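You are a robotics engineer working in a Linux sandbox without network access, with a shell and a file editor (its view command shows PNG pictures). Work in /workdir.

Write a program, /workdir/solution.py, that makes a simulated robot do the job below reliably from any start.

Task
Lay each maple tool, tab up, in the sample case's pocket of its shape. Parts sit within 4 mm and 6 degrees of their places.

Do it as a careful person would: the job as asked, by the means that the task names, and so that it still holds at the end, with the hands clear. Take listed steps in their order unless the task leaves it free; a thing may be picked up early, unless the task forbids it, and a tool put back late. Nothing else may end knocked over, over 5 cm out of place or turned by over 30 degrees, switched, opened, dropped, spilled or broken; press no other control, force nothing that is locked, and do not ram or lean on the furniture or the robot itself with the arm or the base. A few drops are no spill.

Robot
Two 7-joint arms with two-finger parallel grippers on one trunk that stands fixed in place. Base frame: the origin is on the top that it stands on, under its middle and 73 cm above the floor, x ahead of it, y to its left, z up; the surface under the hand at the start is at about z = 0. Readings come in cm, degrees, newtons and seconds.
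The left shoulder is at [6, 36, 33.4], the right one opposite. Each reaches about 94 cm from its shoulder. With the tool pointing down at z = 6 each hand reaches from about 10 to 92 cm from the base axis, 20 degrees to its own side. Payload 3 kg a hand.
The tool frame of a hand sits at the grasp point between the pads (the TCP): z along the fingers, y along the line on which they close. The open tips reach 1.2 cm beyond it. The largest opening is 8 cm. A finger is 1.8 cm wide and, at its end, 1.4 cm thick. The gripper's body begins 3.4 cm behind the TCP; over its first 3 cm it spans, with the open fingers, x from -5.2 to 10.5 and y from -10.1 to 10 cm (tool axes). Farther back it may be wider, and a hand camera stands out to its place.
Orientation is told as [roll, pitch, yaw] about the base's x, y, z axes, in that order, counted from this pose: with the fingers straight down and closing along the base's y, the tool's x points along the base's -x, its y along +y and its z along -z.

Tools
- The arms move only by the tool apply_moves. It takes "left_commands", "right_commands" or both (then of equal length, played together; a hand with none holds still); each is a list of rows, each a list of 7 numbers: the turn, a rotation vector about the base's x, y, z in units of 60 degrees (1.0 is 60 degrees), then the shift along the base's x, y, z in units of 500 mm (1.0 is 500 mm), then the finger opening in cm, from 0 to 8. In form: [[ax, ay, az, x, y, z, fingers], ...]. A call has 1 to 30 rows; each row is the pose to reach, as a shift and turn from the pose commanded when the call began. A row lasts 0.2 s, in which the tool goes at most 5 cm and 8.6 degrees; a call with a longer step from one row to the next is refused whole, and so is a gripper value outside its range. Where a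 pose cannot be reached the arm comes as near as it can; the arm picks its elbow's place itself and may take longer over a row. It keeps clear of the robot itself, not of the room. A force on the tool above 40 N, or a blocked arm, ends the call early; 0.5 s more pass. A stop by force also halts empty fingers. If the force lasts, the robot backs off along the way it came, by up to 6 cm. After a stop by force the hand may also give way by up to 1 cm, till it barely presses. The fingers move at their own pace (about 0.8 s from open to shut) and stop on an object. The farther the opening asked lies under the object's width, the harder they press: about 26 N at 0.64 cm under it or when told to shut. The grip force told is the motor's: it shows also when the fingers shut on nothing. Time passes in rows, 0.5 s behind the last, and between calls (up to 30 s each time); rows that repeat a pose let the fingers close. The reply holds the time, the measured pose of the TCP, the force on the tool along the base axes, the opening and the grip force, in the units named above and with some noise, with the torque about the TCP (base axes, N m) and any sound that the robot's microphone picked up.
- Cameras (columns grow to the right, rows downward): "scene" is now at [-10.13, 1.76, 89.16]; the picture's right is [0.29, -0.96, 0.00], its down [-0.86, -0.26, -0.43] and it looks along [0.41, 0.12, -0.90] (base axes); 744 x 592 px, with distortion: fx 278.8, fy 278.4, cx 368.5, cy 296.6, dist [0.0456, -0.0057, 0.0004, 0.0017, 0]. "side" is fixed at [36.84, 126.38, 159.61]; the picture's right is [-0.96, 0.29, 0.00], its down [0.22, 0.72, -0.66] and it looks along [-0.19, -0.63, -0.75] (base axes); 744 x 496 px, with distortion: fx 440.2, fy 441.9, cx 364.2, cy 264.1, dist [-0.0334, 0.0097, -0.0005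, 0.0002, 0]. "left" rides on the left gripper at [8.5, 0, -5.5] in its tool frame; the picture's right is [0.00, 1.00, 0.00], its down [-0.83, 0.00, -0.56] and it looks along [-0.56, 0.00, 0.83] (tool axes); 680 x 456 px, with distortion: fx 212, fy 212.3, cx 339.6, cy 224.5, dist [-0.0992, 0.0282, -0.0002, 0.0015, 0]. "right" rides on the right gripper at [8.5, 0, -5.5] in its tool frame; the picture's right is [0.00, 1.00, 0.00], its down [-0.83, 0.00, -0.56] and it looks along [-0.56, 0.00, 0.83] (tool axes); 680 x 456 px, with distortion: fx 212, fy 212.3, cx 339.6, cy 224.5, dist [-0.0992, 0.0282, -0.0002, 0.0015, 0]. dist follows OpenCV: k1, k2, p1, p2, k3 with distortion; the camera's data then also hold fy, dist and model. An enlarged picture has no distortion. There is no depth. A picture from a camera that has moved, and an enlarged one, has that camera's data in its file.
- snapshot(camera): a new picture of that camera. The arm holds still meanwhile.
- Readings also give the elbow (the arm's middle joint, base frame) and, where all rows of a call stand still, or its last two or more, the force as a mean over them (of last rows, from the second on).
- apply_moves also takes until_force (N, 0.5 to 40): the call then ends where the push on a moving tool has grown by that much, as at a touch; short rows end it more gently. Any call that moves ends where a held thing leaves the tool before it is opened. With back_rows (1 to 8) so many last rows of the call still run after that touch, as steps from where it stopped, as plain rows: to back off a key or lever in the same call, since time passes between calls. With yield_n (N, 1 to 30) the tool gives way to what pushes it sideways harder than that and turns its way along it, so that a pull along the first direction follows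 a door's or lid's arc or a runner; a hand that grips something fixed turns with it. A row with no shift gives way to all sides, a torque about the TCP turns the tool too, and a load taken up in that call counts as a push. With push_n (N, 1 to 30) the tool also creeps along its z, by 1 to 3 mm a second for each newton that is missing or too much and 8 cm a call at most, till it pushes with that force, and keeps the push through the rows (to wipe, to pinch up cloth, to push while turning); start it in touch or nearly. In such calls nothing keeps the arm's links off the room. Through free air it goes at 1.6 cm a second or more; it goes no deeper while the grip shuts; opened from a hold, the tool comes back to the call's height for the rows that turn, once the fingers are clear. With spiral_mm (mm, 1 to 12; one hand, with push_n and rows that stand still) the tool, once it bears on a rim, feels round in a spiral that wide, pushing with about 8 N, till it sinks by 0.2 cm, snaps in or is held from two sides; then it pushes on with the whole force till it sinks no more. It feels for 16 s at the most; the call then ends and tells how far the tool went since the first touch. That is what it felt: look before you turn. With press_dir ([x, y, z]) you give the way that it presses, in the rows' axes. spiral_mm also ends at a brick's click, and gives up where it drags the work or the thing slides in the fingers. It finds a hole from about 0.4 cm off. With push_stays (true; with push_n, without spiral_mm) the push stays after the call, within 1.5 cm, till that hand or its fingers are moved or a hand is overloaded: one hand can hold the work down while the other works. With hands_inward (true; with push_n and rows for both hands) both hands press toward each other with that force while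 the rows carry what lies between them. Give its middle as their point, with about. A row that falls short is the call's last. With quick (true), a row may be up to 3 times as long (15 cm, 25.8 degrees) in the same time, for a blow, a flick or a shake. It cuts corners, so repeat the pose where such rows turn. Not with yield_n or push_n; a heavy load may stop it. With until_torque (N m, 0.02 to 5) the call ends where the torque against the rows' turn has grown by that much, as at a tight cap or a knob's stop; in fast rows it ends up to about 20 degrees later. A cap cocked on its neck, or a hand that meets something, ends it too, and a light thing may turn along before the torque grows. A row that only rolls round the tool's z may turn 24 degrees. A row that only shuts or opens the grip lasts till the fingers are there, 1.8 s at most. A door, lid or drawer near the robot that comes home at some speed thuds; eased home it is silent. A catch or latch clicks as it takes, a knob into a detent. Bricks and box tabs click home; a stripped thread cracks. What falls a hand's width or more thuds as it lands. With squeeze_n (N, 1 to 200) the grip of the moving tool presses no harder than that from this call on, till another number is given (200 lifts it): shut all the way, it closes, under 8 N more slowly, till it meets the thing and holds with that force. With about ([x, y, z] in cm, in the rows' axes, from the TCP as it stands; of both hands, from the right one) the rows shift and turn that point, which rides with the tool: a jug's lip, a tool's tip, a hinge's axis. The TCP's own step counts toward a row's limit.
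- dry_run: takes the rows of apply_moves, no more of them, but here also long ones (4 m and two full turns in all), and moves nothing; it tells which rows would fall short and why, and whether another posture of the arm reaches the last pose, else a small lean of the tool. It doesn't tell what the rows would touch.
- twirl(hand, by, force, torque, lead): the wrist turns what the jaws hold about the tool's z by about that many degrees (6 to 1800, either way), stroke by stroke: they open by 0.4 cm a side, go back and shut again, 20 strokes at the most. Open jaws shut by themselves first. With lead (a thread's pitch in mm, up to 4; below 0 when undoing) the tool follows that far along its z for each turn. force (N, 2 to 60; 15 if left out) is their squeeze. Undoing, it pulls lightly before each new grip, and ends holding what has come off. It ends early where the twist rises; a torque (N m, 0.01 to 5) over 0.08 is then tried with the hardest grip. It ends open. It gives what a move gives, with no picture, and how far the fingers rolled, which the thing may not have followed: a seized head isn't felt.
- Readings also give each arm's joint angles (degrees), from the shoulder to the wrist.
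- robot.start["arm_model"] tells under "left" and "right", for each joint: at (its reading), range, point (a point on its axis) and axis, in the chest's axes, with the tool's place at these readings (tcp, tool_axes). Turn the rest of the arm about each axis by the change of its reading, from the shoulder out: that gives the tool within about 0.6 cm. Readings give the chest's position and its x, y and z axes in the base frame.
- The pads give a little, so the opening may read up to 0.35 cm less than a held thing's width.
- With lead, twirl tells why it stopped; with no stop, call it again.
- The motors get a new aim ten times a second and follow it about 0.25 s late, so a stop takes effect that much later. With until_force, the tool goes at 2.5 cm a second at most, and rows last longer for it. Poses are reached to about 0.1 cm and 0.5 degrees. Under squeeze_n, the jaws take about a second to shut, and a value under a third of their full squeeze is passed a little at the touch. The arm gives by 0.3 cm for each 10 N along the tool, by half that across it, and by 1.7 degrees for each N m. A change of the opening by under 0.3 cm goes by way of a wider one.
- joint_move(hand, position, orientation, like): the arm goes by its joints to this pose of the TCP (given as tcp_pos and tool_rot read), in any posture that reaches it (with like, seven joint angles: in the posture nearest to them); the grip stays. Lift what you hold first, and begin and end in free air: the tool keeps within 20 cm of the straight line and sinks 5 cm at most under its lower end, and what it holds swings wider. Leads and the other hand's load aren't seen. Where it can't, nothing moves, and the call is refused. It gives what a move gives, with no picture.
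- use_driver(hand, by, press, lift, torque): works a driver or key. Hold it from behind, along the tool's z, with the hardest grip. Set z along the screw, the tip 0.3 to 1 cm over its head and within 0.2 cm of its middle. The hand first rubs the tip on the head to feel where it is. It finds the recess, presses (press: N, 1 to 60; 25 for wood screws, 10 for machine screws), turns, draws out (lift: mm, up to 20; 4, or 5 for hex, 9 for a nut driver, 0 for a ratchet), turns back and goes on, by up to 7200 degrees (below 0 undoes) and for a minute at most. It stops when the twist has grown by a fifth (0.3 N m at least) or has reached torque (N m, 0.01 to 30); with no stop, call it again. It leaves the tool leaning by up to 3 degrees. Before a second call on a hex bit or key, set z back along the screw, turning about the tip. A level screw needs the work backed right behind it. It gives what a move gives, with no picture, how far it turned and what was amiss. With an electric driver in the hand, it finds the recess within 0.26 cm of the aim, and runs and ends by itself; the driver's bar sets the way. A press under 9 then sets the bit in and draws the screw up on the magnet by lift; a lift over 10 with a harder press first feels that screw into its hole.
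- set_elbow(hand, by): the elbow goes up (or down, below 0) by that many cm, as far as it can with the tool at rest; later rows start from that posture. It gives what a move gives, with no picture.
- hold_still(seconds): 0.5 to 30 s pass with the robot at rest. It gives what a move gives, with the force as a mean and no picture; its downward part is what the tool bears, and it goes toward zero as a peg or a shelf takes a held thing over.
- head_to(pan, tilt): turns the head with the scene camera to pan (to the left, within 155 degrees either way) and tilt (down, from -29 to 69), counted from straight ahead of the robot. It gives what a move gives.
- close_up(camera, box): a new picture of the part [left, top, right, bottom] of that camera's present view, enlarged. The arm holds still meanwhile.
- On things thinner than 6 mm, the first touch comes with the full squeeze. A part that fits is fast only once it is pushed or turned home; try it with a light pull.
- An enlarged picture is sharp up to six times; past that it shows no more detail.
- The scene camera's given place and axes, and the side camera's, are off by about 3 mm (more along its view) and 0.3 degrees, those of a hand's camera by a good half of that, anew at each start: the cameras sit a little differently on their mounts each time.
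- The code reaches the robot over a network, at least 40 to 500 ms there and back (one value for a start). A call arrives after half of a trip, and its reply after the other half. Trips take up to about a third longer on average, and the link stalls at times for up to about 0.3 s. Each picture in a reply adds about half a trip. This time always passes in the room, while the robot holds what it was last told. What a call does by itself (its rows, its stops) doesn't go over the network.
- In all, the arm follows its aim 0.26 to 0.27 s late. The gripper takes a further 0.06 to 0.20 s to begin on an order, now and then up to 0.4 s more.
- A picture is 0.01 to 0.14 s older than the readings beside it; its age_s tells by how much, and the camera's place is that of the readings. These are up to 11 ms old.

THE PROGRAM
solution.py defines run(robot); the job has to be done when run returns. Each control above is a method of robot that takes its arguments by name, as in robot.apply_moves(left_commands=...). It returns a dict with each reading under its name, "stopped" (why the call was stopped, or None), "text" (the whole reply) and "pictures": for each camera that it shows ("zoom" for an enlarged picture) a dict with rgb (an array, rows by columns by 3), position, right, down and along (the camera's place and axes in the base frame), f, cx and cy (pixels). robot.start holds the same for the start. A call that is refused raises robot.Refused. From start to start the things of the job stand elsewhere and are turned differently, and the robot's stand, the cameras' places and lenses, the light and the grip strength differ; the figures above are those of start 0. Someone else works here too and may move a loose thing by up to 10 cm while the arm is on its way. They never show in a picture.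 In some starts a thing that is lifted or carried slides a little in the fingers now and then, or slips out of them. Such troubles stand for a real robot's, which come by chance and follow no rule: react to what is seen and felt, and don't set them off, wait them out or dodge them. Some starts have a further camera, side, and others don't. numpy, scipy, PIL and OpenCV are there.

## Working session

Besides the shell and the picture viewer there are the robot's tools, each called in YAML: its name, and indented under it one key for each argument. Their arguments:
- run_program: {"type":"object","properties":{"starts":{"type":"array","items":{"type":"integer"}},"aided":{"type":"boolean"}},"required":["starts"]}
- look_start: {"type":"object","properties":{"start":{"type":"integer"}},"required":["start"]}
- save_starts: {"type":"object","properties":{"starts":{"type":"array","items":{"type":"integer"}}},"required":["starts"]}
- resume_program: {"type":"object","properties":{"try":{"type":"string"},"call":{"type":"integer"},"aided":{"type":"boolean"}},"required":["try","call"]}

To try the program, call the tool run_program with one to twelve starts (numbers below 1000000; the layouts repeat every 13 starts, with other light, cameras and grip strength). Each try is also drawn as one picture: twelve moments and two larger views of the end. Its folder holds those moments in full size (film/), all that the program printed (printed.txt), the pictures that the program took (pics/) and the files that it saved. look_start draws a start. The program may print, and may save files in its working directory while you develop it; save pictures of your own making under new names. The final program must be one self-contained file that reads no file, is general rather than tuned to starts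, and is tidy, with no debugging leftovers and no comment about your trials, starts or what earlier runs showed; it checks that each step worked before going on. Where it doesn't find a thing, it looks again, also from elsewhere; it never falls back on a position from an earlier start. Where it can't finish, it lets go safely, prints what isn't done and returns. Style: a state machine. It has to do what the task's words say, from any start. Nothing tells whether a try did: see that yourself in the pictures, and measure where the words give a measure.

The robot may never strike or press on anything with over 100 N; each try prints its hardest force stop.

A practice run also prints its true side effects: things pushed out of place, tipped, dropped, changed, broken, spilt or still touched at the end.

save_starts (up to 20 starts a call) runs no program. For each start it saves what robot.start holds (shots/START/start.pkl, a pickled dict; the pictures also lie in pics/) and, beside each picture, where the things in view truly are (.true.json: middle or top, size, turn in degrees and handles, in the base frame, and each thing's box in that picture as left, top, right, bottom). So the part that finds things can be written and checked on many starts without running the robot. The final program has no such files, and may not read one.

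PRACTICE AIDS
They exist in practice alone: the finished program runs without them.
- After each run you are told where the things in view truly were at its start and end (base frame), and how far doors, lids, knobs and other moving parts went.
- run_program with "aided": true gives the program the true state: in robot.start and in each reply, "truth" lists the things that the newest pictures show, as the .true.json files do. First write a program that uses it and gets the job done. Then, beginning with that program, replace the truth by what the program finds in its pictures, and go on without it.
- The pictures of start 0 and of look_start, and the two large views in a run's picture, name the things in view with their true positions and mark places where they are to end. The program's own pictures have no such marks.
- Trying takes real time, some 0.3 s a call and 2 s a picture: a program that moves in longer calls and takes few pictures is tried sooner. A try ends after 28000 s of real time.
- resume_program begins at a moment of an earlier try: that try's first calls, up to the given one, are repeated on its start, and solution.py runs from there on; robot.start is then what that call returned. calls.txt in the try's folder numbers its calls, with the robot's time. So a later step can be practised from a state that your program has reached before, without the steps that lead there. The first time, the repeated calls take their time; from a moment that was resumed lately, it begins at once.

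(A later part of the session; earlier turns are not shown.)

```bash
cd /workdir/dev; export OMP_NUM_THREADS=1 OPENBLAS_NUM_THREADS=1; cat lg.py; python lg.py 024_start8 215 265 | cut -c1-260
```

```text
"""compact log: python lg.py RUN from to"""
import sys,re
L=open(f'/workdir/runs/{sys.argv[1]}/log.txt').read().split('\n');a,b=int(sys.argv[2]),int(sys.argv[3]);on=False
for l in L:
    m=re.match(r'(\d+) ',l)
    if m: on=a<=int(m.group(1))<=b
    if on and 'close_up' not in l:
        l=re.sub(r'\["(left|right) joints allow[^"]*",? ?','[',l);l=l.replace(' None','').replace("'",'')
        l=re.sub(r"\{position.*?\} ",'',l);print(re.sub(r' +',' ',l)[:230])
 # fit mallet view 70 SINK ag 0.96 seen 0.86 moved [-0. -0. -0.01 -0. 0. 0. ] err [ 0.09 0.09 -0.07 0.2 -0.4 -0.21] tilt 0
 # fit mallet view 70 ag 0.98 seen 0.88 moved [-0.01 -0.01 -0. 0. 0. 0.06] err [ 0.08 0.08 -0.06 0.2 -0.4 -0.15] tilt 0
216 395.8 apply_moves right {rows: 1, last: [-0.2, 0.4, 0.2, 0.06, -0.04, -0.28, 0.0]} -> [40.63, -10.17, 9.38] [-0.3, 0.1, 0.6] [44.8, 9.6, -7.4, 150.0, 3.1, 20.7, 34.0] 3.94 [0.2, -0.3, -0.7] []
217 396.9 apply_moves right {rows: 1, last: [0.24, -0.08, -0.32, 0.03, -0.04, -0.09, 0.0]} -> [40.7, -10.28, 9.21] [0.3, 0.1, 0.0] [44.3, 9.8, -7.0, 150.2, 4.3, 20.0, 33.3] 3.94 [0.2, 0.7, 0.2] []
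218 397.9 apply_moves right {rows: 1, last: [-0.18, -0.06, 0.12, -0.02, 0.03, 0.04, 0.0]} -> [40.7, -10.27, 9.21] [0.3, 0.1, 0.0] [44.3, 9.8, -7.0, 150.2, 4.3, 20.0, 33.3] 3.94 [-1.0, -1.1, -0.4] []
219 400.8 apply_moves right {rows: 10, last: [-0.3, -0.1, 0.2, -0.03, 0.05, -1.97, 0.0], until_force: 3.0} -> [40.63, -10.14, 7.57] [0.0, 0.1, 0.4] [44.0, 12.8, -6.4, 149.7, 4.8, 17.7, 32.8] 3.94 [-0.7, 0.1, 0.1] stopped in row 10
 # STATE release mallet
220 402.2 apply_moves right {rows: 2, last: [0.0, 0.0, 0.0, 0.0, 0.0, 0.0, 4.85]} -> [40.63, -10.13, 7.57] [-0.5, 0.1, 0.4] [44.6, 12.9, -7.0, 149.5, 3.8, 18.2, 33.8] 4.86 [-0.4, -1.0, -0.6] []
221 404.1 apply_moves right {rows: 5, last: [0.0, 0.0, 0.0, 0.0, 0.0, 5.1, 4.85]} -> [40.56, -10.4, 12.82] [-0.5, 0.1, 0.4] [45.0, 3.4, -8.3, 150.6, 0.2, 26.4, 36.1] 4.86 [-1.2, -1.1, -0.2] []
 # fit mallet view 71 ag 0.99 seen 0.56 moved [-0.17 0.1 -0. -0. 0. 0.13] err [-0.07 0.03 0.02 0. -0. 0.18] tilt 0
 # STATE choose mallet
 # PLAN open spanner right w 0.8 gcost 5.3 slant 10 to [ 38.39 -51.9 0. ] tilt 0 > 0 skew 20 [ 110. 19. -48. 161. -146. -20. -53.] JOINTS cpu 35.1
 # STATE approach open spanner
223 436.2 apply_moves right {rows: 2, last: [0.0, 0.0, 0.0, 0.0, 0.0, 0.0, 2.81]} -> [40.58, -10.38, 12.83] [-0.5, 0.1, 0.4] [45.0, 3.4, -8.3, 150.6, 0.3, 26.5, 36.1] 2.84 [0.2, -0.4, 0.3] []
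224 438.3 joint_move right -> [36.13, -4.02, 11.03] [-14.6, -4.4, 72.2] [58.9, 7.2, -14.6, 152.1, -42.1, 13.6, 13.4] 2.84 [-0.1, 1.0, 0.0] 
225 440.5 joint_move right -> [24.44, 1.63, 13.65] [-22.2, 6.8, 164.1] [76.2, 4.1, -25.9, 153.4, -89.0, -4.6, -24.8] 2.84 [0.1, 1.0, -0.6] 
226 442.8 joint_move right -> [13.97, -7.94, 13.82] [-9.2, 9.9, -103.6] [94.2, 1.8, -37.9, 152.9, -145.1, -23.4, -52.7] 2.84 [0.1, -0.3, 0.1] 
227 444.3 joint_move right -> [11.9, -20.1, 5.95] [-0.2, -10.5, -98.0] [107.3, 18.5, -44.8, 160.1, -149.2, -19.2, -49.4] 2.84 [-0.4, -0.1, 0.5] 
 # fit open spanner view 72 ag 0.97 seen 0.91 moved [-0.06 0.04 0. 0. -0. -0.28] err [-0.02 0.04 0. 0. 0. -0.42] tilt 0
 # STATE grasp open spanner
dry right {rows: 3, last: [0.02, -0.17, -0.34, -0.05, 0.0, -0.0, 2.81]} every row is in reach
229 446.2 apply_moves right {rows: 1, last: [0.02, -0.17, -0.34, -0.09, -0.24, -1.13, 2.81]} -> [11.83, -20.41, 4.85] [0.3, -10.5, -98.6] [103.4, 19.9, -41.3, 160.6, -146.2, -17.0, -52.2] 2.84 [-0.4, -0.6, -0.4] []
230 447.8 apply_moves right {rows: 4, last: [0.09, 0.32, 0.17, -0.07, -0.3, -1.71, 2.81], until_force: 6.0} -> [11.73, -20.64, 3.1] [-0.1, -10.5, -98.5] [93.4, 22.0, -33.3, 160.8, -141.5, -13.5, -58.9] 2.84 [-0.5, 0.2, -0.2] []
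231 449.5 apply_moves right {rows: 2, last: [0.0, 0.0, 0.0, 0.0, 0.0, 0.0, 0.0]} -> [11.73, -20.65, 3.11] [-0.2, -10.5, -98.5] [93.3, 22.0, -33.3, 160.8, -141.5, -13.5, -58.9] 0.71 [0.2, 0.0, 0.4] []
 # fit open spanner view 73 SINK ag 0.81 seen 0.69 moved [ 0. -0. 0.06 -0. -0. -0. ] err [0.04 0.13 0.06 0.01 0.03 0.62] tilt 1
 # fit open spanner view 73 ag 0.87 seen 0.70 moved [-0.04 -0.07 0. 0. 0. -0.37] err [0.01 0.06 0. 0.01 0.03 0.25] tilt 1
 # fit open spanner view 73 ag 0.87 seen 0.70 moved [ -0.16 -0.07 0. 0. 0. -10.33] err [ 0.01 0.06 -0. 0. 0.02 0.27] tilt 1
 # fit open spanner view 73 ag 0.11 seen 0.76 moved [ 0.14 -0.04 -0. -0. -0. -0.44] err [ 0.42 0.09 0. 0. 0. 20.14] tilt 1
233 451.7 apply_moves right {rows: 3, last: [0.02, -0.17, 0.16, 0.12, 0.55, 2.84, 0.0]} -> [11.94, -20.16, 6.03] [0.1, -10.2, -97.5] [108.3, 18.1, -45.4, 160.3, -150.0, -18.9, -48.7] 0.74 [1.6, -0.4, -2.5] []
 # STATE carry open spanner
234 456.7 joint_move right -> [22.51, 8.9, 27.74] [-1.9, 41.2, -93.7] [90.9, -2.8, -40.5, 140.6, -107.5, -24.0, -101.1] 0.75 [0.2, -0.5, -0.1] 
REFUSED joint_move right it found no way there; nothing moved
REFUSED joint_move right it found no way there; nothing moved
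REFUSED joint_move right it found no way there; nothing moved
REFUSED joint_move right it found no way there; nothing moved
 # SETBACK carry the right arm found no way to [ 38. -52. 7.]
 # STATE recover open spanner
 # STATE let_go open spanner
235 464.3 apply_moves right {rows: 22, last: [0.0, 0.0, 0.0, 0.0, 0.0, -8.77, 0.0], until_force: 3.0} -> [22.43, 8.84, 18.89] [-1.9, 41.1, -93.7] [83.0, 10.0, -31.4, 153.7, -58.7, -32.9, -150.1] 0.75 [0.0, -0.3, -0.8] []
236 467.3 apply_moves right {rows: 21, last: [0.1, -0.01, -0.0, 0.08, 0.06, -8.29, 0.0], until_force: 3.0} -> [22.51, 8.91, 15.33] [-1.9, 41.1, -93.7] [41.7, 15.1, 13.5, 156.8, -37.7, -32.2, -174.1] 0.75 [0.6, 0.2, 0.2] stopped in
237 468.9 apply_moves right {rows: 2, last: [0.0, 0.0, 0.0, 0.0, 0.0, 0.0, 2.6]} -> [22.51, 8.9, 15.33] [-1.9, 41.1, -93.7] [41.8, 15.1, 13.5, 156.8, -37.7, -32.2, -174.1] 2.66 [-0.4, 0.0, -0.2] []
238 snapshot right {} -> 
 # missing [open spanner] puzzles [array([22.6, 11. , 5.8]), array([24.3, 22.6, 0. ])]
 # STATE survey 
241 472.8 joint_move right -> [34.16, 10.93, 26.7] [9.8, 46.3, -100.0] [38.0, 2.5, 11.1, 149.0, -36.9, -21.0, -166.7] 2.66 [0.6, -0.5, 0.7] 
242 474.4 joint_move right -> [47.95, 3.97, 36.94] [4.9, 51.2, -131.9] [24.4, -7.1, 13.6, 143.1, -28.6, -8.6, -156.7] 2.66 [-0.4, 0.1, 0.1] 
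243 476.6 joint_move right -> [63.4, -36.91, 37.23] [-28.5, 24.2, 113.4] [-9.3, -9.7, 7.7, 136.9, -20.5, 17.8, -103.3] 2.66 [0.4, -0.5, 0.6] 
244 479.0 joint_move right -> [45.65, -72.12, 37.97] [-19.6, -2.5, 17.6] [-42.2, -12.4, 1.6, 131.0, -11.3, 43.9, -50.9] 2.66 [-0.4, 0.0, -0.1] 
245 481.4 joint_move right -> [14.17, -82.83, 39.97] [-0.1, 0.2, -80.0] [-77.1, -14.8, -2.7, 124.8, -0.8, 70.2, 0.6] 2.66 [0.0, -0.1, -0.3] 
246 snapshot scene {} -> 
 # rim 1736 [32.53 0. 0. ] -89.93 mount [-0. 0. 0. -0. -0. 0.] 0.93
 # rim 362 [ 53.73 -40.97 -0. ] -86.52 mount [-0. -0. -0. 0. 0. -0.] 0.97
249 snapshot scene {} -> 
 # fit tape measure view 82 ag 0.83 seen 0.69 moved [ 0.19 0.28 -0. -0. -0. -0.95] err [ 21.03 -1.96 -0. -0. -0. -64.95] tilt 0
 # NOTE tape measure [26.63 21.04 -0. ] tilt 0 true tilt 0 dist 21.12
 # fit tape measure view 83 ag 1.00 seen 1.00 moved [ 0.03 0.09 -0. 0. -0. 4.1 ] err [-0.01 -0.01 -0. 0. -0. 0.1 ] tilt 0
 # NOTE tape measure [ 5.59 22.99 -0. ] tilt 0 true tilt 0 dist 0.05
 # missing [open spanner] puzzles [array([24.3, 22.6, 0. ]), array([23.5, 11.7, 5.8])]
 # STATE choose 
 # STATE examine 
253 489.8 joint_move left -> [40.68, 56.52, 27.92] [-22.7, 8.6, 17.4] [-36.5, -12.0, -1.9, 138.9, 18.9, 70.4, -28.3] 5.84 [-0.7, 0.7, 0.5] 
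254 492.6 joint_move left -> [36.32, 24.15, 19.95] [-45.9, 1.3, -35.9] [-0.3, -8.9, 2.8, 152.7, 39.0, 71.6, -57.7] 5.84 [-0.2, 0.3, -0.3] 
256 495.8 joint_move left -> [37.68, 18.54, 23.81] [-20.4, 26.3, -19.7] [15.8, -9.1, 3.1, 142.7, 21.3, 74.2, -7.1] 5.84 [0.3, -0.7, -0.1] 
257 497.3 joint_move left -> [36.55, 16.43, 22.81] [-3.6, 29.4, -6.3] [24.1, -7.5, 2.1, 141.7, 13.9, 73.0, 13.5] 5.84 [-0.2, 0.5, 0.1] 
258 499.0 joint_move left -> [35.1, 11.04, 18.78] [17.4, 21.7, 7.2] [29.3, 0.9, 10.0, 138.3, 2.9, 68.3, 41.4] 5.84 [0.1, -0.7, 0.5] 
260 501.9 joint_move left -> [20.91, 4.21, 22.0] [37.4, -3.5, -33.9] [58.7, -10.1, 19.7, 147.7, -26.8, 69.4, 60.4] 5.84 [0.8, -0.6, 0.4] 
 # fit open spanner view 86 FREE ag 0.95 seen 0.95 moved [ 0.25 0.29 0.16 -2.37 -7.59 -0.63] err [ 0.03 -0.08 0.04 -0.12 0.63 -0.19] tilt 0
 # fit open spanner view 86 FREE ag 0.81 seen 0.84 moved [-0.04 0.3 -0.3 -0.89 -6.27 -0.22] err [ 0.06 -0.07 1.52 -25.18 -177.21 0.56] tilt 0
 # fit open spanner view 86 FREE ag 0.81 seen 0.84 moved [ 0.47 0.64 -0.1 0.02 17.45 1.07] err [ 0.05 -0.07 1.52 -25.2 -177.38 0.53] tilt 0
 # NOTE open spanner [23.03 13.92 6.44] tilt 1 true tilt 0 dist 0.09
 # STATE choose 
 # PLAN open spanner right w 4.0 gcost 3.8 slant 10 to [41.8 8.3 4.62] tilt 1 > 0 skew 0 [ 77. 15. -5. 133. -15. 32. 94.] level cpu 0.4
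 # STATE approach open spanner
262 507.7 apply_moves right {rows: 2, last: [0.0, 0.0, 0.0, 0.0, 0.0, 0.0, 5.75]} -> [14.24, -82.82, 39.96] [-0.1, 0.2, -79.9] [-77.0, -14.8, -2.7, 124.8, -0.9, 70.2, 0.6] 5.73 [0.2, -0.3, -0.2] []
263 509.5 joint_move left -> [33.3, 14.36, 22.3] [33.9, 5.8, -11.5] [31.9, -10.4, 17.8, 146.8, -21.4, 70.3, 47.5] 5.84 [-0.9, 0.6, 0.5] 
264 512.0 joint_move left -> [39.68, 28.48, 22.61] [28.4, 13.7, 9.3] [6.9, -11.0, 14.6, 146.2, -16.1, 71.0, 35.3] 5.84 [-0.3, 0.4, 1.6] 
265 514.1 joint_move left -> [42.51, 53.41, 28.84] [14.6, 11.5, 39.6] [-30.5, -12.9, 9.1, 137.5, -8.9, 70.7, 20.4] 5.84 [0.4, -0.2, -0.5] 
```

```bash
cd /workdir/src; cat 00_head.py | cut -c1-200; cat 20_arm.py
```

```text
"""Lay each maple tool, tab up, in the sample case's pocket of its shape.

Units are cm, degrees and newtons; poses are 4 x 4 matrices in the robot's base frame.
"""
import copy
import itertools
from contextlib import suppress
from dataclasses import dataclass, replace

import cv2
import numpy as np
from scipy.ndimage import gaussian_filter, map_coordinates
from scipy.spatial import cKDTree
from scipy.spatial.transform import Rotation

HANDS = ("left", "right")
UP = np.array([0.0, 0.0, 1.0])


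# ---------------------------------------------------------------- geometry

def shift(x=0.0, y=0.0, z=0.0):
    """The pose shifted by this much; arrays give a stack of poses."""
    steps = np.stack(np.broadcast_arrays(x, y, z), -1)
    pose = np.tile(np.eye(4), steps.shape[:-1] + (1, 1))
    pose[..., :3, 3] = steps
    return pose


def turn(x=0.0, y=0.0, z=0.0):
    """The pose turned by this rotation vector; arrays give a stack of poses."""
    spins = np.stack(np.broadcast_arrays(x, y, z), -1)
    pose = np.tile(np.eye(4), spins.shape[:-1] + (1, 1))
    pose[..., :3, :3] = Rotation.from_rotvec(spins, degrees=True).as_matrix()
    return pose


def inverse(pose):
    return np.linalg.inv(pose)


def place(pose, points):
    """The points of a frame, seen from where its pose is given; a stack of poses gives a stack of point sets."""
    offsets = pose[:, None, :3, 3] if pose.ndim == 3 else pose[:3, 3]
    return np.asarray(points, float) @ pose[..., :3, :3].swapaxes(-1, -2) + offsets


def unit(vectors):
    return vectors / np.maximum(np.linalg.norm(vectors, axis=-1, keepdims=True), 1e-9)


def rotation_vectors(matrices):
    """Rotation vectors in radians for a stack of rotation matrices."""
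    axes = (matrices - matrices.transpose(0, 2, 1))[:, [2, 0, 1], [1, 2, 0]]
    angles = np.arctan2(np.linalg.norm(axes, axis=1), np.trace(matrices, axis1=1, axis2=2) - 1)
    return np.where(angles[:, None] > 3.14159, UP, unit(axes)) * angles[:, None]


def difference(start, end):
    """Shift and rotation vector, along the base's axes, that lead from one pose to another."""
    spin = Rotation.from_matrix(end[:3, :3] @ start[:3, :3].T).as_rotvec(degrees=True)
    return end[:3, 3] - start[:3, 3], spin


def apart(a, b):
    """Distance and angle between two poses."""
    return tuple(float(np.linalg.norm(part)) for part in difference(a, b))


def nudged(pose, step, spin=(0, 0, 0)):
    """The pose shifted, and turned about its own origin, along the base's axes."""
    result = turn(*spin) @ pose
    result[:3, 3] = pose[:3, 3] + step
    return result


def raised(poses, height):
    return shift(z=height) @ poses


def between(start, end, count):
    """Evenly spaced poses after `start`, up to `end`."""
    step, spin = difference(start, end)
    return [nudged(start, step * t, spin * t) for t in np.arange(1, count + 1) / count]


def heading(pose):
    return float(np.degrees(np.arctan2(pose[1, 0], pose[0, 0])))


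def slant(pose):
    """Angle between the pose's z axis and the vertical."""
    return float(np.degrees(np.arccos(np.clip(pose[2, 2], -1, 1))))


FINGERS_DOWN = turn(y=180)


class Box:
    """An obstacle: the space between two corners given in the frame `pose`. A `brown` one can pass for wood."""

    def __init__(self, pose, low, high, brown=False):
        low, high = np.array(low, float), np.array(high, float)
        self.brown = brown
        self.pose = pose @ shift(*(low + high) / 2)
        self.half = (high - low) / 2
        self.extent = np.abs(self.pose[:3, :3]) @ self.half

    def local(self, points):
        return (points - self.pose[:3, 3]) @ self.pose[:3, :3]

    def distance(self, points):
        beyond = np.abs(self.local(points)) - self.half
        return np.linalg.norm(np.maximum(beyond, 0), axis=-1) + np.minimum(beyond.max(-1), 0)

    def hides(self, eye, points):
        """Which of the points the box hides from the eye."""
        origin = self.local(eye)
        rays = self.local(points) - origin + 1e-9
        a, b = (-self.half - origin) / rays, (self.half - origin) / rays
        enter, leave = np.minimum(a, b).max(-1), np.maximum(a, b).min(-1)
        return (enter < leave) & (enter < 1) & (leave > 0)


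# ---------------------------------------------------------------- the arms

JOINT_LOW = np.array([-164.0, -90, -164, 6, -164, -33, -209])
JOINT_HIGH = np.array([164.0, 90, 164, 174, 164, 179, 119])
JOINT_SIGN = np.array([1.0, 1, 1, -1, 1, -1, 1])
JOINT_ZERO = np.array([0.0, 0, 0, 0, 0, 180, 45])
POSTURE_SEEDS = [(0, -20), (0, 30), (-30, 30), (30, 30), (-40, -20), (40, -20), (-75, 30), (75, 30)]
LINKS = [turn(x=twist) @ shift(length, 0, rise) for length, rise, twist in
         [(0, 33.3, 0), (0, 0, -90), (0, 31.6, 90), (8.25, 0, 90), (-8.25, 38.4, -90), (0, 0, 90), (8.8, 0, 90)]]
FLANGE_TO_TCP = shift(z=20.7) @ turn(z=135)
CAMERA_MOUNT = shift(8.5, 0, -5.5) @ turn(y=-34.2) @ turn(z=90)

# Spheres that cover the robot: x, y, z and radius in the frame of each link, of the hand and of the base.
LINK_SPHERES = [
    [(0, 0, 4, 6.5), (0, 0, 10, 6.3)],
    [(0, -7.5, 0, 6), (0, -3, 0, 6), (0, -3, -6, 6), (0, 0, -12, 6), (0, 0, -17, 6)],
    [(0, 0, 3, 6), (0, 0, 7.5, 6), (0, -6, 3, 6), (0, -12, 0, 6), (0, -17, 0, 6)],
    [(0, 0, -10, 6), (2, 1, -5, 5.5), (8, 6, 0, 5.5), (8, 2, 0, 5.5)],
    [(-8, 9.5, 0, 6), (-6, 5, 1, 5.8), (0, 0, 2, 5.5), (0, 0, 6, 5.5)],
    [(0, 0, -23, 6), (0, 4, -18, 5), (0, 7.5, -14, 3.6), (0, 8.5, -10, 3.5), (0, 9, -6, 3.7), (0, 7.5, 0, 5.5),
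     (0, 5, 0, 5.5)],
    [(0, 0, 0, 5), (5, 0, 0, 5), (8.5, -1, 0, 5), (8.5, 3.5, 0, 5.2)],
    [(0, 0, 7, 4.9)]]
HAND_SPHERES = (
    [(0, y, z, 2.15) for y in np.linspace(-8.1, 8.1, 9) for z in (-5.4, -8.8)]
    + [(0, y, -7.1, 2.1) for y in (-8.1, 8.1)]
    + [(0, y, -7.0, r) for y, r in ((-5, 2.7), (-2, 3.2), (2, 3.2), (5, 2.7))]
    + [(0, y, -12.3, 2.5) for y in (-8, -5, 5, 8)]
    + [(-3.9, y, z, 1.6) for y in (-0.7, 0.7) for z in (-5.4, -7.0)])
CAMERA_SPHERES = [(4, 0, -8.5, 1.2), (6.2, 0, -7.6, 1.2), (9.1, 0, -6.4, 2.3)]
FINGER_SPHERES = [(-0.3, 0.7, 0.55, 0.72), (0.3, 0.7, 0.55, 0.72), (0, 0.9, -0.3, 0.9), (0, 1.4, -1.4, 1.0),
                  (0, 1.7, -2.6, 1.15)]
STAND_SPHERES = np.array(
    [(0, 0, 2.5, 5), (-15, 0, 90, 9)] + [(-1 - 0.2 * rise, 0, 10 + rise, 3.0) for rise in range(0, 74, 4)]
    + [(x, side * 36 + y, z, r) for side in (-1, 1)
       for x, y, z, r in ((-1, 0, 5, 8), (2, 5, 1, 4.6), (2, -5, 1, 4.6), (-5, 3, 2, 4.8), (-5, -3, 2, 4.8))])
MAST_BRACKET = Box(np.eye(4), [-8, -2.8, 4], [7.2, 2.8, 10.6])


def hand_spheres(opening, margin=0.5, camera=True):
    """Spheres that cover the hand, in its tool frame, with a margin round all but the fingers.

    An array of openings gives a stack of such sets."""
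    body = np.array(HAND_SPHERES + (CAMERA_SPHERES if camera else [])) + [0, 0, 0, margin]
    shut = np.vstack([body, FINGER_SPHERES, np.multiply(FINGER_SPHERES, [1, -1, 1, 1])])
    sides = np.r_[np.zeros(len(body)), np.repeat([1, -1], len(FINGER_SPHERES))]
    return shut + np.multiply.outer(opening, np.outer(sides, [0, 0.5, 0, 0]))


HAND_COUNT = len(hand_spheres(0))


def placed_spheres(pose, spheres):
    return np.c_[place(pose, spheres[:, :3]), spheres[:, 3]]


def radii_of(spheres):
    return np.atleast_2d(spheres[..., 3])[0]


class Arm:
    """Kinematics of one arm; joint angles come as rows of seven. The left arm mirrors the right one."""

    def __init__(self, hand):
        self.hand = hand
        self.mirror = -1.0 if hand == "left" else 1.0
        self.base = np.diag([1, self.mirror, 1, 1]) @ shift(6, -36, 0.1)
        self.sphere_link = np.array([link for link, group in enumerate(LINK_SPHERES) for _ in group])
        self.link_spheres = np.array([sphere for group in LINK_SPHERES for sphere in group], float)

    def frames(self, joints):
        """Frames of the base, the seven links and the tool, for each row of joint angles."""
        angles = np.radians(np.atleast_2d(joints) * JOINT_SIGN + JOINT_ZERO)
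        spins = np.tile(np.eye(4), angles.shape + (1, 1))
        spins[..., 0, 0] = spins[..., 1, 1] = np.cos(angles)
        spins[..., 1, 0] = np.sin(angles)
        spins[..., 0, 1] = -np.sin(angles)
        frames = np.empty((len(angles), 9, 4, 4))
        frames[:, 0] = self.base
        for i, link in enumerate(LINKS):
            frames[:, i + 1] = frames[:, i] @ link @ spins[:, i]
        frames[:, 8] = frames[:, 7] @ FLANGE_TO_TCP
        frames[:, 8, :3, 1] *= self.mirror
        return frames

    def tcp(self, joints):
        return self.frames(joints)[0, 8]

    def spheres(self, joints, carried):
        """Centres and radii of the links' spheres, followed by the spheres carried in the tool frame."""
        frames = self.frames(joints)
        own = frames[:, self.sphere_link]
        links = (own[..., :3, :3] @ self.link_spheres[:, :3, None])[..., 0] + own[..., :3, 3]
        centres = np.concatenate([links, place(frames[:, 8], carried[..., :3])], 1)
        return centres, np.r_[self.link_spheres[:, 3], radii_of(carried)]

    def cover(self, joints, carried):
        """The spheres that cover the arm in one posture."""
        centres, radii = self.spheres(joints, carried)
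        return np.c_[centres[0], radii]

    def solve(self, joints, goals, rounds, spare=0.0):
        """Least-motion inverse kinematics, as the robot does it. Gives the joints and which goals were met."""
        joints = np.array(joints, float)
        goals = np.broadcast_to(goals, (len(joints), 4, 4))
        free, met = np.ones_like(joints), np.zeros(len(joints), bool)
        for _ in range(rounds):
            rows = np.flatnonzero(~met)
            if not len(rows):
                break
            frames = self.frames(joints[rows])
            tool = frames[:, 8]
            error = np.c_[(goals[rows, :3, 3] - tool[:, :3, 3]) / 30,
                          rotation_vectors(goals[rows, :3, :3] @ tool[:, :3, :3].transpose(0, 2, 1))]
            met[rows] = np.linalg.norm(error, axis=1) < 1e-3
            axes = frames[:, 1:8, :3, 2] * (JOINT_SIGN * self.mirror)[:, None]
            levers = np.cross(axes, tool[:, None, :3, 3] - frames[:, 1:8, :3, 3]) / 30
            columns = np.concatenate([levers, axes], 2) * free[rows, :, None]
            normal = columns.transpose(0, 2, 1) @ columns + 1e-3 * np.eye(6)
            step = np.degrees(columns @ np.linalg.solve(normal, error[..., None]))[..., 0]
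            wanted = joints[rows] + step * np.minimum(1, 20 / (np.abs(step).max(1, keepdims=True) + 1e-9))
            joints[rows] = np.clip(wanted, JOINT_LOW + spare, JOINT_HIGH - spare)
            free[rows] = wanted == joints[rows]
        return joints, met

    def postures(self, goals, rng=None):
        """Different sets of joint angles that put the tool at the goals, and the index of each one's goal.

        With `rng`, contorted ones are among them."""
        seeds, owners = [], []
        for index, local in enumerate(inverse(self.base) @ goals):
            bearing = np.degrees(np.arctan2(local[1, 3], local[0, 3]))
            roll = (bearing - heading(local) + 180 + 225) % 360 - 225
            for (swing, bend), wrap in itertools.product(POSTURE_SEEDS, (0, -360, 360)):
                if -260 < roll + wrap < 170:
                    seeds.append([bearing - swing, bend, swing, 130, 0, 60, roll + wrap])
                    owners.append(index)
        seeds, owners = np.reshape(seeds, (-1, 7)), np.array(owners, int)
        if rng:
            seeds = seeds + rng.normal(size=seeds.shape) * [20, 40, 40, 20, 60, 30, 60]
        seeds = np.clip(seeds, JOINT_LOW + 8, JOINT_HIGH - 8)
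        joints, met = self.solve(seeds, goals[owners], 30, spare=4.0)
        return joints[met], owners[met]

    def follow(self, joints, poses):
        """Joint angles along a tool path for each first posture, and which of these paths can be followed."""
        trail, good = [np.atleast_2d(joints)], True
        for pose in poses:
            reached, met = self.solve(trail[-1], pose, 6)
            inside = np.minimum(reached - JOINT_LOW, JOINT_HIGH - reached).min(1) > 1.5
            good = good & met & inside & (np.abs(reached - trail[-1]).max(1) < 15)
            trail.append(reached)
        return np.stack(trail, 1), good


ARMS = {hand: Arm(hand) for hand in HANDS}
PARKED = np.array([-80.0, -15, 0, 125, 0, 70, 0])


def other(hand):
    return HANDS[1 - HANDS.index(hand)]


def least_gaps(centres, radii, others, horizon=6.0):
    """For each row of spheres, the least distance between their surfaces and those of the others."""
    low, high = centres.min((0, 1), initial=np.inf), centres.max((0, 1), initial=-np.inf)
    beyond = np.maximum(np.maximum(low - others[:, :3], others[:, :3] - high), 0)
    others = others[np.linalg.norm(beyond, axis=1) < others[:, 3] + radii.max() + horizon]
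    squares = (centres ** 2).sum(-1)[..., None] - 2 * centres @ others[:, :3].T + (others[:, :3] ** 2).sum(-1)
    return (np.sqrt(np.maximum(squares, 0)) - radii[:, None] - others[:, 3]).min((1, 2), initial=horizon)


class Space:
    """The free space of one arm among boxes and the rest of the robot."""

    LINK_MARGIN = 1.0
    STAND_MARGIN = 0.7
    ARM_MARGIN = 4.0  # the robot keeps its arms this far from each other and from themselves
    TIGHT, HORIZON = 0.4, 5.0

    def __init__(self, hand, boxes, other_joints=PARKED):
        self.arm, self.boxes = ARMS[hand], [*boxes, MAST_BRACKET]
        self.fellow = ARMS[other(hand)].cover(other_joints, hand_spheres(8)) + [0, 0, 0, 1.2]
        self.column = placed_spheres(self.arm.base, np.array(LINK_SPHERES[0]))

    def room_clearance(self, centres, radii):
        """For each row of spheres, the least distance to the table and the boxes."""
        nearest = np.minimum(centres[..., 2] - radii, self.HORIZON)
        low, high = (centres - radii[:, None]).min(1), (centres + radii[:, None]).max(1)
        for box in self.boxes:
            middle, reach = box.pose[:3, 3], box.extent + self.HORIZON
            rows = ((low < middle + reach) & (high > middle - reach)).all(1)
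            if rows.any():
                near = rows[:, None] & (centres[..., 2] - radii < middle[2] + reach[2])
                nearest[near] = np.minimum(nearest[near], box.distance(centres[near]) - radii[near.nonzero()[1]])
        return nearest.min(1)

    def robot_clearance(self, centres, radii, margins):
        """For each row of spheres, the least distance to the stand, the other arm and this arm's own column."""
        arms = least_gaps(centres, radii + margins, np.vstack([self.fellow, self.column]))
        return np.minimum(arms, least_gaps(centres, radii + self.STAND_MARGIN, STAND_SPHERES))

    def spheres_clearance(self, centres, radii):
        return np.minimum(self.room_clearance(centres, radii), self.robot_clearance(centres, radii, self.ARM_MARGIN))

    def hand_clearance(self, poses, hand):
        """Clearance of the hand alone at these poses."""
        return self.spheres_clearance(place(poses, hand[..., :3]), radii_of(hand))

    def clearance(self, joints, carried):
        """Clearance of the whole arm for each row of joint angles. `carried` covers the hand, then any load."""
        centres, radii = self.arm.spheres(joints, carried)
        link = np.r_[self.arm.sphere_link, 8 + (np.arange(carried.shape[-2]) >= HAND_COUNT)]
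        margins = np.where(link < 9, self.ARM_MARGIN, self.STAND_MARGIN)
        moving, lower, outer, inner = link >= 2, link >= 3, link >= 5, (link == 1) | (link == 2)
        room = self.room_clearance(centres[:, moving], (radii + self.LINK_MARGIN * (link < 7))[moving])
        robot = self.robot_clearance(centres[:, lower], radii[lower], margins[lower])
        a, b = centres[:, outer], centres[:, inner]
        squares = (a ** 2).sum(-1)[:, :, None] - 2 * a @ b.transpose(0, 2, 1) + (b ** 2).sum(-1)[:, None]
        own = (np.sqrt(np.maximum(squares, 0)) - (radii + margins)[outer][:, None] - radii[inner]).min((1, 2))
        return np.minimum(room, np.minimum(robot, own))

    def room_along(self, joints, poses, carried):
        """The arm's clearance at each pose of a tool path that begins in this posture; below zero if out of reach."""
        trails, good = self.arm.follow(joints, poses)
        return self.clearance(trails[0, 1:], carried) if good[0] else np.full(len(poses), -self.HORIZON)

    def way_out(self, joints, carried, rng):
        """Postures that lead in small steps out of a tight spot, as far from everything as can be."""
        trails, least = joints[None, None], self.clearance(joints, carried)
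        for _ in range(40 if least[0] < self.TIGHT else 0):
            parents = rng.integers(len(trails), size=280)
            last, vigour = trails[parents, -1], rng.random((len(parents), 1))
            change = vigour * rng.normal(size=(len(parents), 13))
            goals = self.arm.frames(last)[:, 8] @ turn(*2 * change[:, :3].T)
            goals[:, :3, 3] += change[:, 3:6] / 2 + rng.permutation(vigour) * UP
            reached, met = self.arm.solve(last + 2 * change[:, 6:], goals, 6, spare=3.0)
            room = np.where(met, self.clearance(reached, carried), -self.HORIZON)
            least = np.minimum(least[parents], room)
            away = np.linalg.norm(goals[:, :3, 3] - self.arm.tcp(joints)[:3, 3], axis=1)
            best = np.argsort(-4 * least - room - 0.15 * away)[:24]
            trails, least = np.concatenate([trails[parents[best]], reached[best, None]], 1), least[best]
            if room[best[0]] > 3 * self.TIGHT:
                return [*trails[0, :-1:2], trails[0, -1]]
        return [joints]

    def route(self, start, goal, carried, rng):
        """Postures joined by free straight lines in joint space, or None."""
        first, last = (self.way_out(end, carried, rng) for end in (start, goal))
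        middle = self.open_route(first[-1], last[-1], carried, rng)
        return middle and first[:-1] + middle + last[-2::-1]

    def open_route(self, start, goal, carried, rng, margin=2.5, effort=400):
        """A route that keeps the margin, except near its ends; or None."""
        ends = np.array([start, goal])
        end_margins = np.minimum(self.clearance(ends, carried) - 0.3, margin)

        def free_share(a, b):
            line = np.linspace(a, b, int(np.abs(b - a).max() / 2.5) + 2)
            away = np.abs(line[:, None] - ends).max(-1)
            needed = np.minimum((end_margins + 0.06 * np.maximum(away - 4, 0)).min(1), margin)
            blocked = self.clearance(line, carried) < needed
            return (blocked.argmax() - 1) / (len(line) - 1) if blocked.any() else 1.0

        def grow(tree, aim):
            nodes, parents = tree
            index = int(np.linalg.norm((np.array(nodes) - aim) * ROUTE_WEIGHTS, axis=1).argmin())
            share = free_share(nodes[index], aim)
            if share > 0:
                nodes.append(nodes[index] + (aim - nodes[index]) * (1 if share == 1 else 0.8 * share))
                parents.append(index)
            return share

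        def branch(tree):
            index, nodes = len(tree[0]) - 1, []
            while index is not None:
                nodes.append(tree[0][index])
                index = tree[1][index]
            return nodes

        if free_share(*ends) == 1:
            return list(ends)
        trees = [([end], [None]) for end in ends]
        for attempt in range(effort):
            this, that = trees[attempt % 2], trees[1 - attempt % 2]
            middle = ends[0] + (ends[1] - ends[0]) * rng.random() if attempt % 4 < 2 else ends[attempt % 2]
            aim = middle + rng.normal(size=7) * min(12 + attempt / 4, 45)
            if grow(this, np.clip(aim, JOINT_LOW + 4, JOINT_HIGH - 4)) > 0 and grow(that, this[0][-1]) == 1:
                return shortened(branch(trees[0])[::-1] + branch(trees[1])[1:], free_share, rng)
        return None


ROUTE_WEIGHTS = np.array([1.0, 1.2, 0.8, 1.0, 0.5, 0.6, 0.3])


def shortened(path, free_share, rng):
    """The path with its detours cut and needless corners left out."""
    for _ in range(24):
        if len(path) > 2:
            i, j = sorted(rng.choice(len(path) - 1, 2, replace=False))
            a, b = (path[k] + (path[k + 1] - path[k]) * rng.random() for k in (i, j))
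            if free_share(a, b) == 1:
                path = path[:i + 1] + [a, b] + path[j + 1:]
    kept, i = [path[0]], 0
    while i < len(path) - 1:
        i = next(j for j in range(len(path) - 1, i, -1) if j == i + 1 or free_share(path[i], path[j]) == 1)
        kept.append(path[i])
    return kept
```

```bash
cd /workdir/src; cat 40_robot.py 45_look.py; cat 60_job.py | head -150
```

```text
# ---------------------------------------------------------------- driving the robot

class Setback(Exception):
    """A step did not work."""


class NoWay(Setback):
    """An arm stands in free air, but finds no way to where it should go."""


def rows_between(start, poses, stride):
    """The poses, with more of them in between so that no row is longer than the stride allows."""
    rows = []
    for a, b in zip([start] + list(poses), poses):
        distance, angle = apart(a, b)
        rows += between(a, b, int(max(distance / stride, angle / (2.4 * stride))) + 1)
    return rows


class Robot:
    """The robot's controls in terms of poses, and its latest readings."""

    def __init__(self, link):
        self.link, self.reading = link, dict(link.start)
        self.jaws = {hand: 8.0 for hand in HANDS}
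        self.mounts = {hand: inverse(self.tcp(hand)) @ Camera(link.start["pictures"][hand]).pose for hand in HANDS}
        self.mounts["scene"] = np.eye(4)
        self.rng = np.random.default_rng(0)

    def call(self, control, **arguments):
        try:
            reply = getattr(self.link, control)(**arguments)
        except self.link.Refused as refusal:
            raise Setback(f"{control} was refused: {refusal}") from refusal
        self.reading.update(reply)
        return reply

    def joints(self, hand):
        return np.array(self.reading[f"{hand}_joint angles"], float)

    def tcp(self, hand):
        pose = shift(*self.reading[f"{hand}_tcp_pos"])
        pose[:3, :3] = Rotation.from_euler("xyz", self.reading[f"{hand}_tool_rot"], degrees=True).as_matrix()
        return pose @ FINGERS_DOWN

    def width(self, hand):
        return self.reading[f"{hand}_gripper_width"]

    def force(self, hand):
        return np.array(self.reading[f"{hand}_force"], float)

    def space(self, hand, boxes):
        return Space(hand, boxes, self.joints(other(hand)))

    def rows(self, hand, poses):
        """The command for these poses. Its turns run on without a jump past half a revolution."""
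        rows, spin = [], np.zeros(3)
        for pose in poses:
            step, short = difference(self.tcp(hand), pose)
            spin = min(short, short - 360 * unit(short), key=lambda way: np.linalg.norm(way - spin))
            rows.append(np.r_[spin / 60, step / 50, self.jaws[hand]].tolist())
        return {f"{hand}_commands": rows}

    def glide(self, hand, poses, stride=3.0, **guards):
        """Move the hand through the poses. Gives the reason if it was stopped."""
        rows = rows_between(self.tcp(hand), poses, stride)
        for part in np.array_split(rows, len(rows) // 31 + 1):
            stopped = self.call("apply_moves", **self.rows(hand, part), **guards)["stopped"]
            if stopped:
                return stopped
        return None

    def move(self, hand, poses, stride=3.0, **guards):
        """Move the hand through poses that should be free."""
        stopped = self.glide(hand, poses, stride, **guards)
        if stopped:
            raise Setback(f"the {hand} hand was stopped: {stopped}")
        distance, angle = apart(self.tcp(hand), poses[-1])
        if distance > 0.8 or angle > 3:
            raise Setback(f"the {hand} hand fell short by {distance:.1f} cm and {angle:.0f} degrees")

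    def rehearse(self, hand, poses):
        """Make sure that the robot itself finds these poses in reach."""
        verdict = self.call("dry_run", **self.rows(hand, poses))["text"]
        if "fall short" in verdict:
            raise Setback(verdict)

    def settle(self, hand, pose, point):
        """Bring the hand to a pose nearby, so that what it holds at `point` is within a hair of its place."""
        for share in (1, 0.8, 0.6, 0.6):
            step, spin = difference(self.tcp(hand) @ shift(*point), pose @ shift(*point))
            if np.linalg.norm(step[:2]) < 0.05 and abs(step[2]) < 0.2 and np.abs(spin).max() < 0.5:
                break
            step, spin = difference(self.tcp(hand), pose)
            self.move(hand, [nudged(self.tcp(hand), share * step, share * spin)], stride=1.5)

    def set_jaws(self, hand, opening):
        self.jaws[hand] = float(np.clip(opening, 0, 8))
        self.call("apply_moves", **self.rows(hand, [self.tcp(hand)] * 2))

    def travel(self, hand, goal, boxes, carried):
        """Take the arm to a posture along a free route."""
        arm = ARMS[hand]
        for _ in range(4):
            route = self.space(hand, boxes).route(self.joints(hand), goal, carried, self.rng)
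            if route is not None and self.follow_route(hand, route):
                return
        raise NoWay(f"the {hand} arm found no way to {arm.tcp(goal)[:3, 3].round()}")

    def follow_route(self, hand, route):
        """Go through the postures. Tells whether the arm kept to them."""
        arm = ARMS[hand]
        for a, b in zip(route, route[1:]):
            for joints in np.linspace(a, b, int(np.abs((b - a) * ROUTE_WEIGHTS).max() / 50) + 2)[1:]:
                pose = arm.tcp(joints)
                angles = Rotation.from_matrix((pose @ FINGERS_DOWN)[:3, :3]).as_euler("xyz", degrees=True)
                try:
                    reply = self.call("joint_move", hand=hand, position=pose[:3, 3].tolist(),
                                      orientation=angles.tolist(), like=joints.tolist())
                except Setback:
                    return False
                if reply["stopped"]:
                    raise Setback(f"the {hand} arm was stopped: {reply['stopped']}")
                frames = arm.frames([joints, self.joints(hand)])
                if np.linalg.norm(frames[0, :, :3, 3] - frames[1, :, :3, 3], axis=1).max() > 4:
                    return False
        return True

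    def in_the_way(self, camera):
        """Spheres over those parts of the robot that can block this camera."""
        parts = [STAND_SPHERES[STAND_SPHERES[:, 2] < 80]]
        for hand in HANDS:
            spheres = hand_spheres(self.width(hand), margin=0.1, camera=hand != camera)
            parts += [ARMS[hand].cover(self.joints(hand), spheres[:0]), placed_spheres(self.tcp(hand), spheres)]
        return np.vstack(parts)

    def view(self, camera, picture, boxes):
        carrier = self.tcp(camera) if camera in HANDS else Camera(picture).pose
        return View(picture, carrier, self.mounts[camera], boxes, self.in_the_way(camera))

    def snapshot(self, camera, boxes):
        return self.view(camera, self.call("snapshot", camera=camera)["pictures"][camera], boxes)

    def close_up(self, camera, lens, points, boxes):
        """An enlarged picture round these points; `lens` is the camera as it stands."""
        pixels = lens.project(points)
        middle = (pixels.min(0) + pixels.max(0)) / 2
        half = lens.size * np.clip((np.ptp(pixels, axis=0) / lens.size).max() / 2, 1 / 12, 1 / 2)
        middle = np.clip(middle, half, lens.size - half)
        reply = self.call("close_up", camera=camera, box=np.r_[middle - half, middle + half].astype(int).tolist())
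        return self.view(camera, reply["pictures"]["zoom"], boxes)

    def lens(self, hand, tcp=None):
        """The hand's camera, with the hand as it stands or at this pose."""
        tcp = self.tcp(hand) if tcp is None else tcp
        return Camera(self.link.start["pictures"][hand], tcp @ self.mounts[hand])


# ---------------------------------------------------------------- choosing where to look from

def viewpoints(robot, space, targets, distances, slants, count=150):
    """Free postures, drawn at random, in which the hand's camera looks at one of the target points."""
    hand, rng = space.arm.hand, robot.rng
    spheres = hand_spheres(robot.jaws[hand])
    cameras = np.array([shift(*targets[rng.integers(len(targets))]) @ turn(z=rng.uniform(0, 360))
                        @ turn(y=rng.uniform(*slants)) @ shift(z=rng.uniform(*distances))
                        @ turn(x=180) @ turn(z=rng.uniform(0, 360)) @ turn(x=-20) for _ in range(count)])
    poses = cameras @ inverse(robot.mounts[hand])
    poses = poses[(space.hand_clearance(poses, spheres) > 2.5) & (poses[:, 2, 3] > 7)]
    joints, owners = space.arm.postures(poses)
    effort = np.linalg.norm((joints - robot.joints(hand)) * ROUTE_WEIGHTS, axis=1) / 60 + strain(joints)
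    order = np.argsort(effort)
    order = order[space.clearance(joints[order], spheres) > 2] if len(order) else order
    order = order[np.sort(np.unique(owners[order], return_index=True)[1])]
    return joints[order], effort[order]


def in_sight_from(robot, hand, joints, points, boxes):
    """Which points the hand's camera would see in this posture."""
    lens = robot.lens(hand, ARMS[hand].tcp(joints))
    spheres = ARMS[hand].cover(joints, hand_spheres(robot.jaws[hand], camera=False))
    seen = lens.frames(points, border=30) & lens.resolves(points)
    seen[seen] = ~hidden(lens.eye, points[seen], boxes, spheres)
    return seen


# ---------------------------------------------------------------- the job

TOUCH, BUMP, PRESS = 3.0, 6.0, 8.0
MOST_ATTEMPTS, MOST_LOOKS, MOST_SETBACKS = 10, 30, 50


class Job:
    """A state machine: each state is a method that gives the next one."""

    def __init__(self, link):
        self.robot, self.scene = Robot(link), Scene()
        self.observer = Observer(self.robot, self.scene)
        self.calibrated = False
        self.transfer = None
        self.held = None  # the tool's pose in the hand
        self.failed = {shape: [] for shape in SHAPES}
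        self.attempts = {shape: 0 for shape in SHAPES}
        self.setbacks = self.looks = self.inspections = 0

    def run(self):
        state = self.clear_view
        while state is not None:
            try:
                state = state()
            except Setback as setback:
                print(f"{state.__name__}: {setback}")
                self.setbacks += 1
                state = self.recover if self.setbacks < MOST_SETBACKS + 5 else self.report

    # ---- helpers

    def travel(self, hand, joints, carried=None):
        """Take an arm to a posture, with the other one out of its way and well over whatever lies about."""
        robot = self.robot
        if joints is not PARKED:
            self.park(other(hand))
        carried = hand_spheres(robot.jaws[hand]) if carried is None else carried
        centres, radii = ARMS[hand].spheres([robot.joints(hand), joints], carried)
        lowest = (centres[..., 2] - radii)[:, -len(carried):].min()
        robot.travel(hand, joints, self.scene.boxes() + self.scene.litter(lowest - 0.5), carried)

    def park(self, *hands):
        for hand in hands:
            if apart(self.robot.tcp(hand), ARMS[hand].tcp(PARKED))[0] > 3:
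                self.travel(hand, PARKED)

    def visit(self, hands, points, distances, slants, earlier=(), weights=None):
        """Take one of the hands to where its camera sees these points. Gives that hand, or None."""
        weights = np.ones(len(points)) if weights is None else weights
        for _ in range(3):
            found = weights.any() and self.observer.viewpoint(hands, points, weights, distances, slants, earlier)
            if found:
                with suppress(NoWay):
                    self.travel(*found)
                    return found[0]
        return None

    def lose(self, shape, point):
        self.scene.lose(shape, point)
        self.looks = 0

    def planner(self, shape):
        return Planner(self.scene, shape, self.failed[shape], self.robot.rng)

    def gripping(self):
        return self.held is not None and self.robot.width(self.transfer.hand) > 0.35

    def measure_held(self, least_slide=np.inf, guesses=()):
        """Look how the tool sits in the fingers, as expected or at one of the guesses. Tells whether it was made out.

        A smaller slide than the one given is taken for none."""
        hand, shape = self.transfer.hand, self.transfer.shape
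        tcp = self.robot.tcp(hand)
        pose = tcp @ self.held
        view = self.observer.tool_close_up(hand, shape, pose)
        slid = fit_shape([view], shape, pose, SINKING, WIDE_REACHES).pose
        starts = [slid if apart(slid, pose)[0] > least_slide else pose, *guesses]
        match = max((fit_shape([view], shape, start) for start in starts), key=lambda match: match.score)
        found = match.good(seen=0.1, agreement=0.6)
        if found:
            self.held = inverse(tcp) @ match.pose
        return found

    def take_hold(self, entry):
        """Shut the fingers, which stand at this pose, on the tool. Tells whether they hold it."""
        robot, hand, grasp = self.robot, self.transfer.hand, self.transfer.grasp
        robot.set_jaws(hand, 0)
        self.held = inverse(robot.tcp(hand)) @ entry @ inverse(grasp.pose)
        stages = between(grasp.pose, grasp.entry, int(apart(grasp.pose, grasp.entry)[1] / 8))
        askew = [entry @ inverse(stage) for stage in stages]
        excess = (robot.width(hand) - grasp.width) / (0.35 + 0.1 * grasp.width)
        return excess > -1 and (self.measure_held(guesses=askew) and bool(askew) or excess < 1)

    def lower(self, goal, force=TOUCH):
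        """Lower the held tool to a pose, or until it touches. Gives the height of its underside."""
        hand = self.transfer.hand
        self.robot.glide(hand, [raised(goal, -0.4) @ inverse(self.held)], stride=0.2, until_force=force)
        if not self.gripping():
            raise Setback(f"the {self.transfer.shape.name} has left the fingers")
        return (self.robot.tcp(hand) @ self.held)[2, 3]

    # ---- states: getting to know the table

    def clear_view(self):
        """Take both hands up and aside, over anything that may stand on the table."""
        robot = self.robot
        unknown = [Box(np.eye(4), *span) for span in (
            ([25, -80, 0], [90, 80, 33]), ([70, -300, 0], [90, 300, 200]), ([-20, -90, 0], [80, 90, 8]))]
        for hand in HANDS:
            x, _, z = robot.tcp(hand)[:3, 3]
            lifted = raised(robot.tcp(hand), max(38 - z, 0))
            robot.glide(hand, [lifted, nudged(lifted, [min(48 - x, 0), 0, 0])])
        for hand in sorted(HANDS, key=lambda hand: ARMS[hand].mirror * robot.tcp(hand)[1, 3]):
            robot.travel(hand, PARKED, unknown, hand_spheres(robot.jaws[hand]))
        return self.find_case

    def find_case(self):
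        for pan, tilt in ((0, 62), (25, 55), (-25, 55), (0, 45)):
            self.robot.call("head_to", pan=pan, tilt=tilt)
            view = self.robot.snapshot("scene", [])
            if self.observer.locate_case(view):
                self.observer.locate_leaflet(view)
                return self.survey if self.calibrated else self.calibrate
        print("The sample case was not found.")
        return self.report

    def calibrate(self):
        """Look at the pockets from several sides, to learn where exactly the case and the hands' cameras are."""
        robot, scene, views = self.robot, self.scene, {hand: [] for hand in HANDS}
        points = place(scene.case, POCKET_RIMS[::25, :3]) + 0.1 * UP
        for hand in HANDS:
            while len(views[hand]) < 4 and self.visit([hand], points, (13, 24), (0, 40), views[hand]):
                views[hand].append(robot.snapshot(hand, scene.furniture()))
            if not views[hand]:
                raise Setback(f"the {hand} hand cannot look into the case")
        on_table, spread = shift(z=-scene.case[2, 3]) @ scene.case, ROUGH * [1, 1, 0.1, 1, 1, 1]
        fits = [fit_rim(views[hand], POCKET_RIMS, on_table, spread, 2 * MOUNT_SPREAD, WIDE_REACHES) for hand in HANDS]
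        if min(agreement for _, _, agreement in fits) < CASE_AGREEMENT:
            raise Setback("the hands' cameras do not see the case where the head's camera does")
        scene.put_case(between(fits[0][0], fits[1][0], 2)[0])
        for hand in HANDS:
            robot.mounts[hand] = fit_rim(views[hand], POCKET_RIMS, scene.case, FIXED, 2 * MOUNT_SPREAD, WIDE_REACHES)[1]
        self.park(*HANDS)
        close = self.observer.case_close_up(robot.snapshot("scene", []), scene.case)
        robot.mounts["scene"] = fit_rim([close], POCKET_RIMS, scene.case, FIXED, 4 * MOUNT_SPREAD, WIDE_REACHES)[1]
        self.calibrated = True
        return self.survey
```

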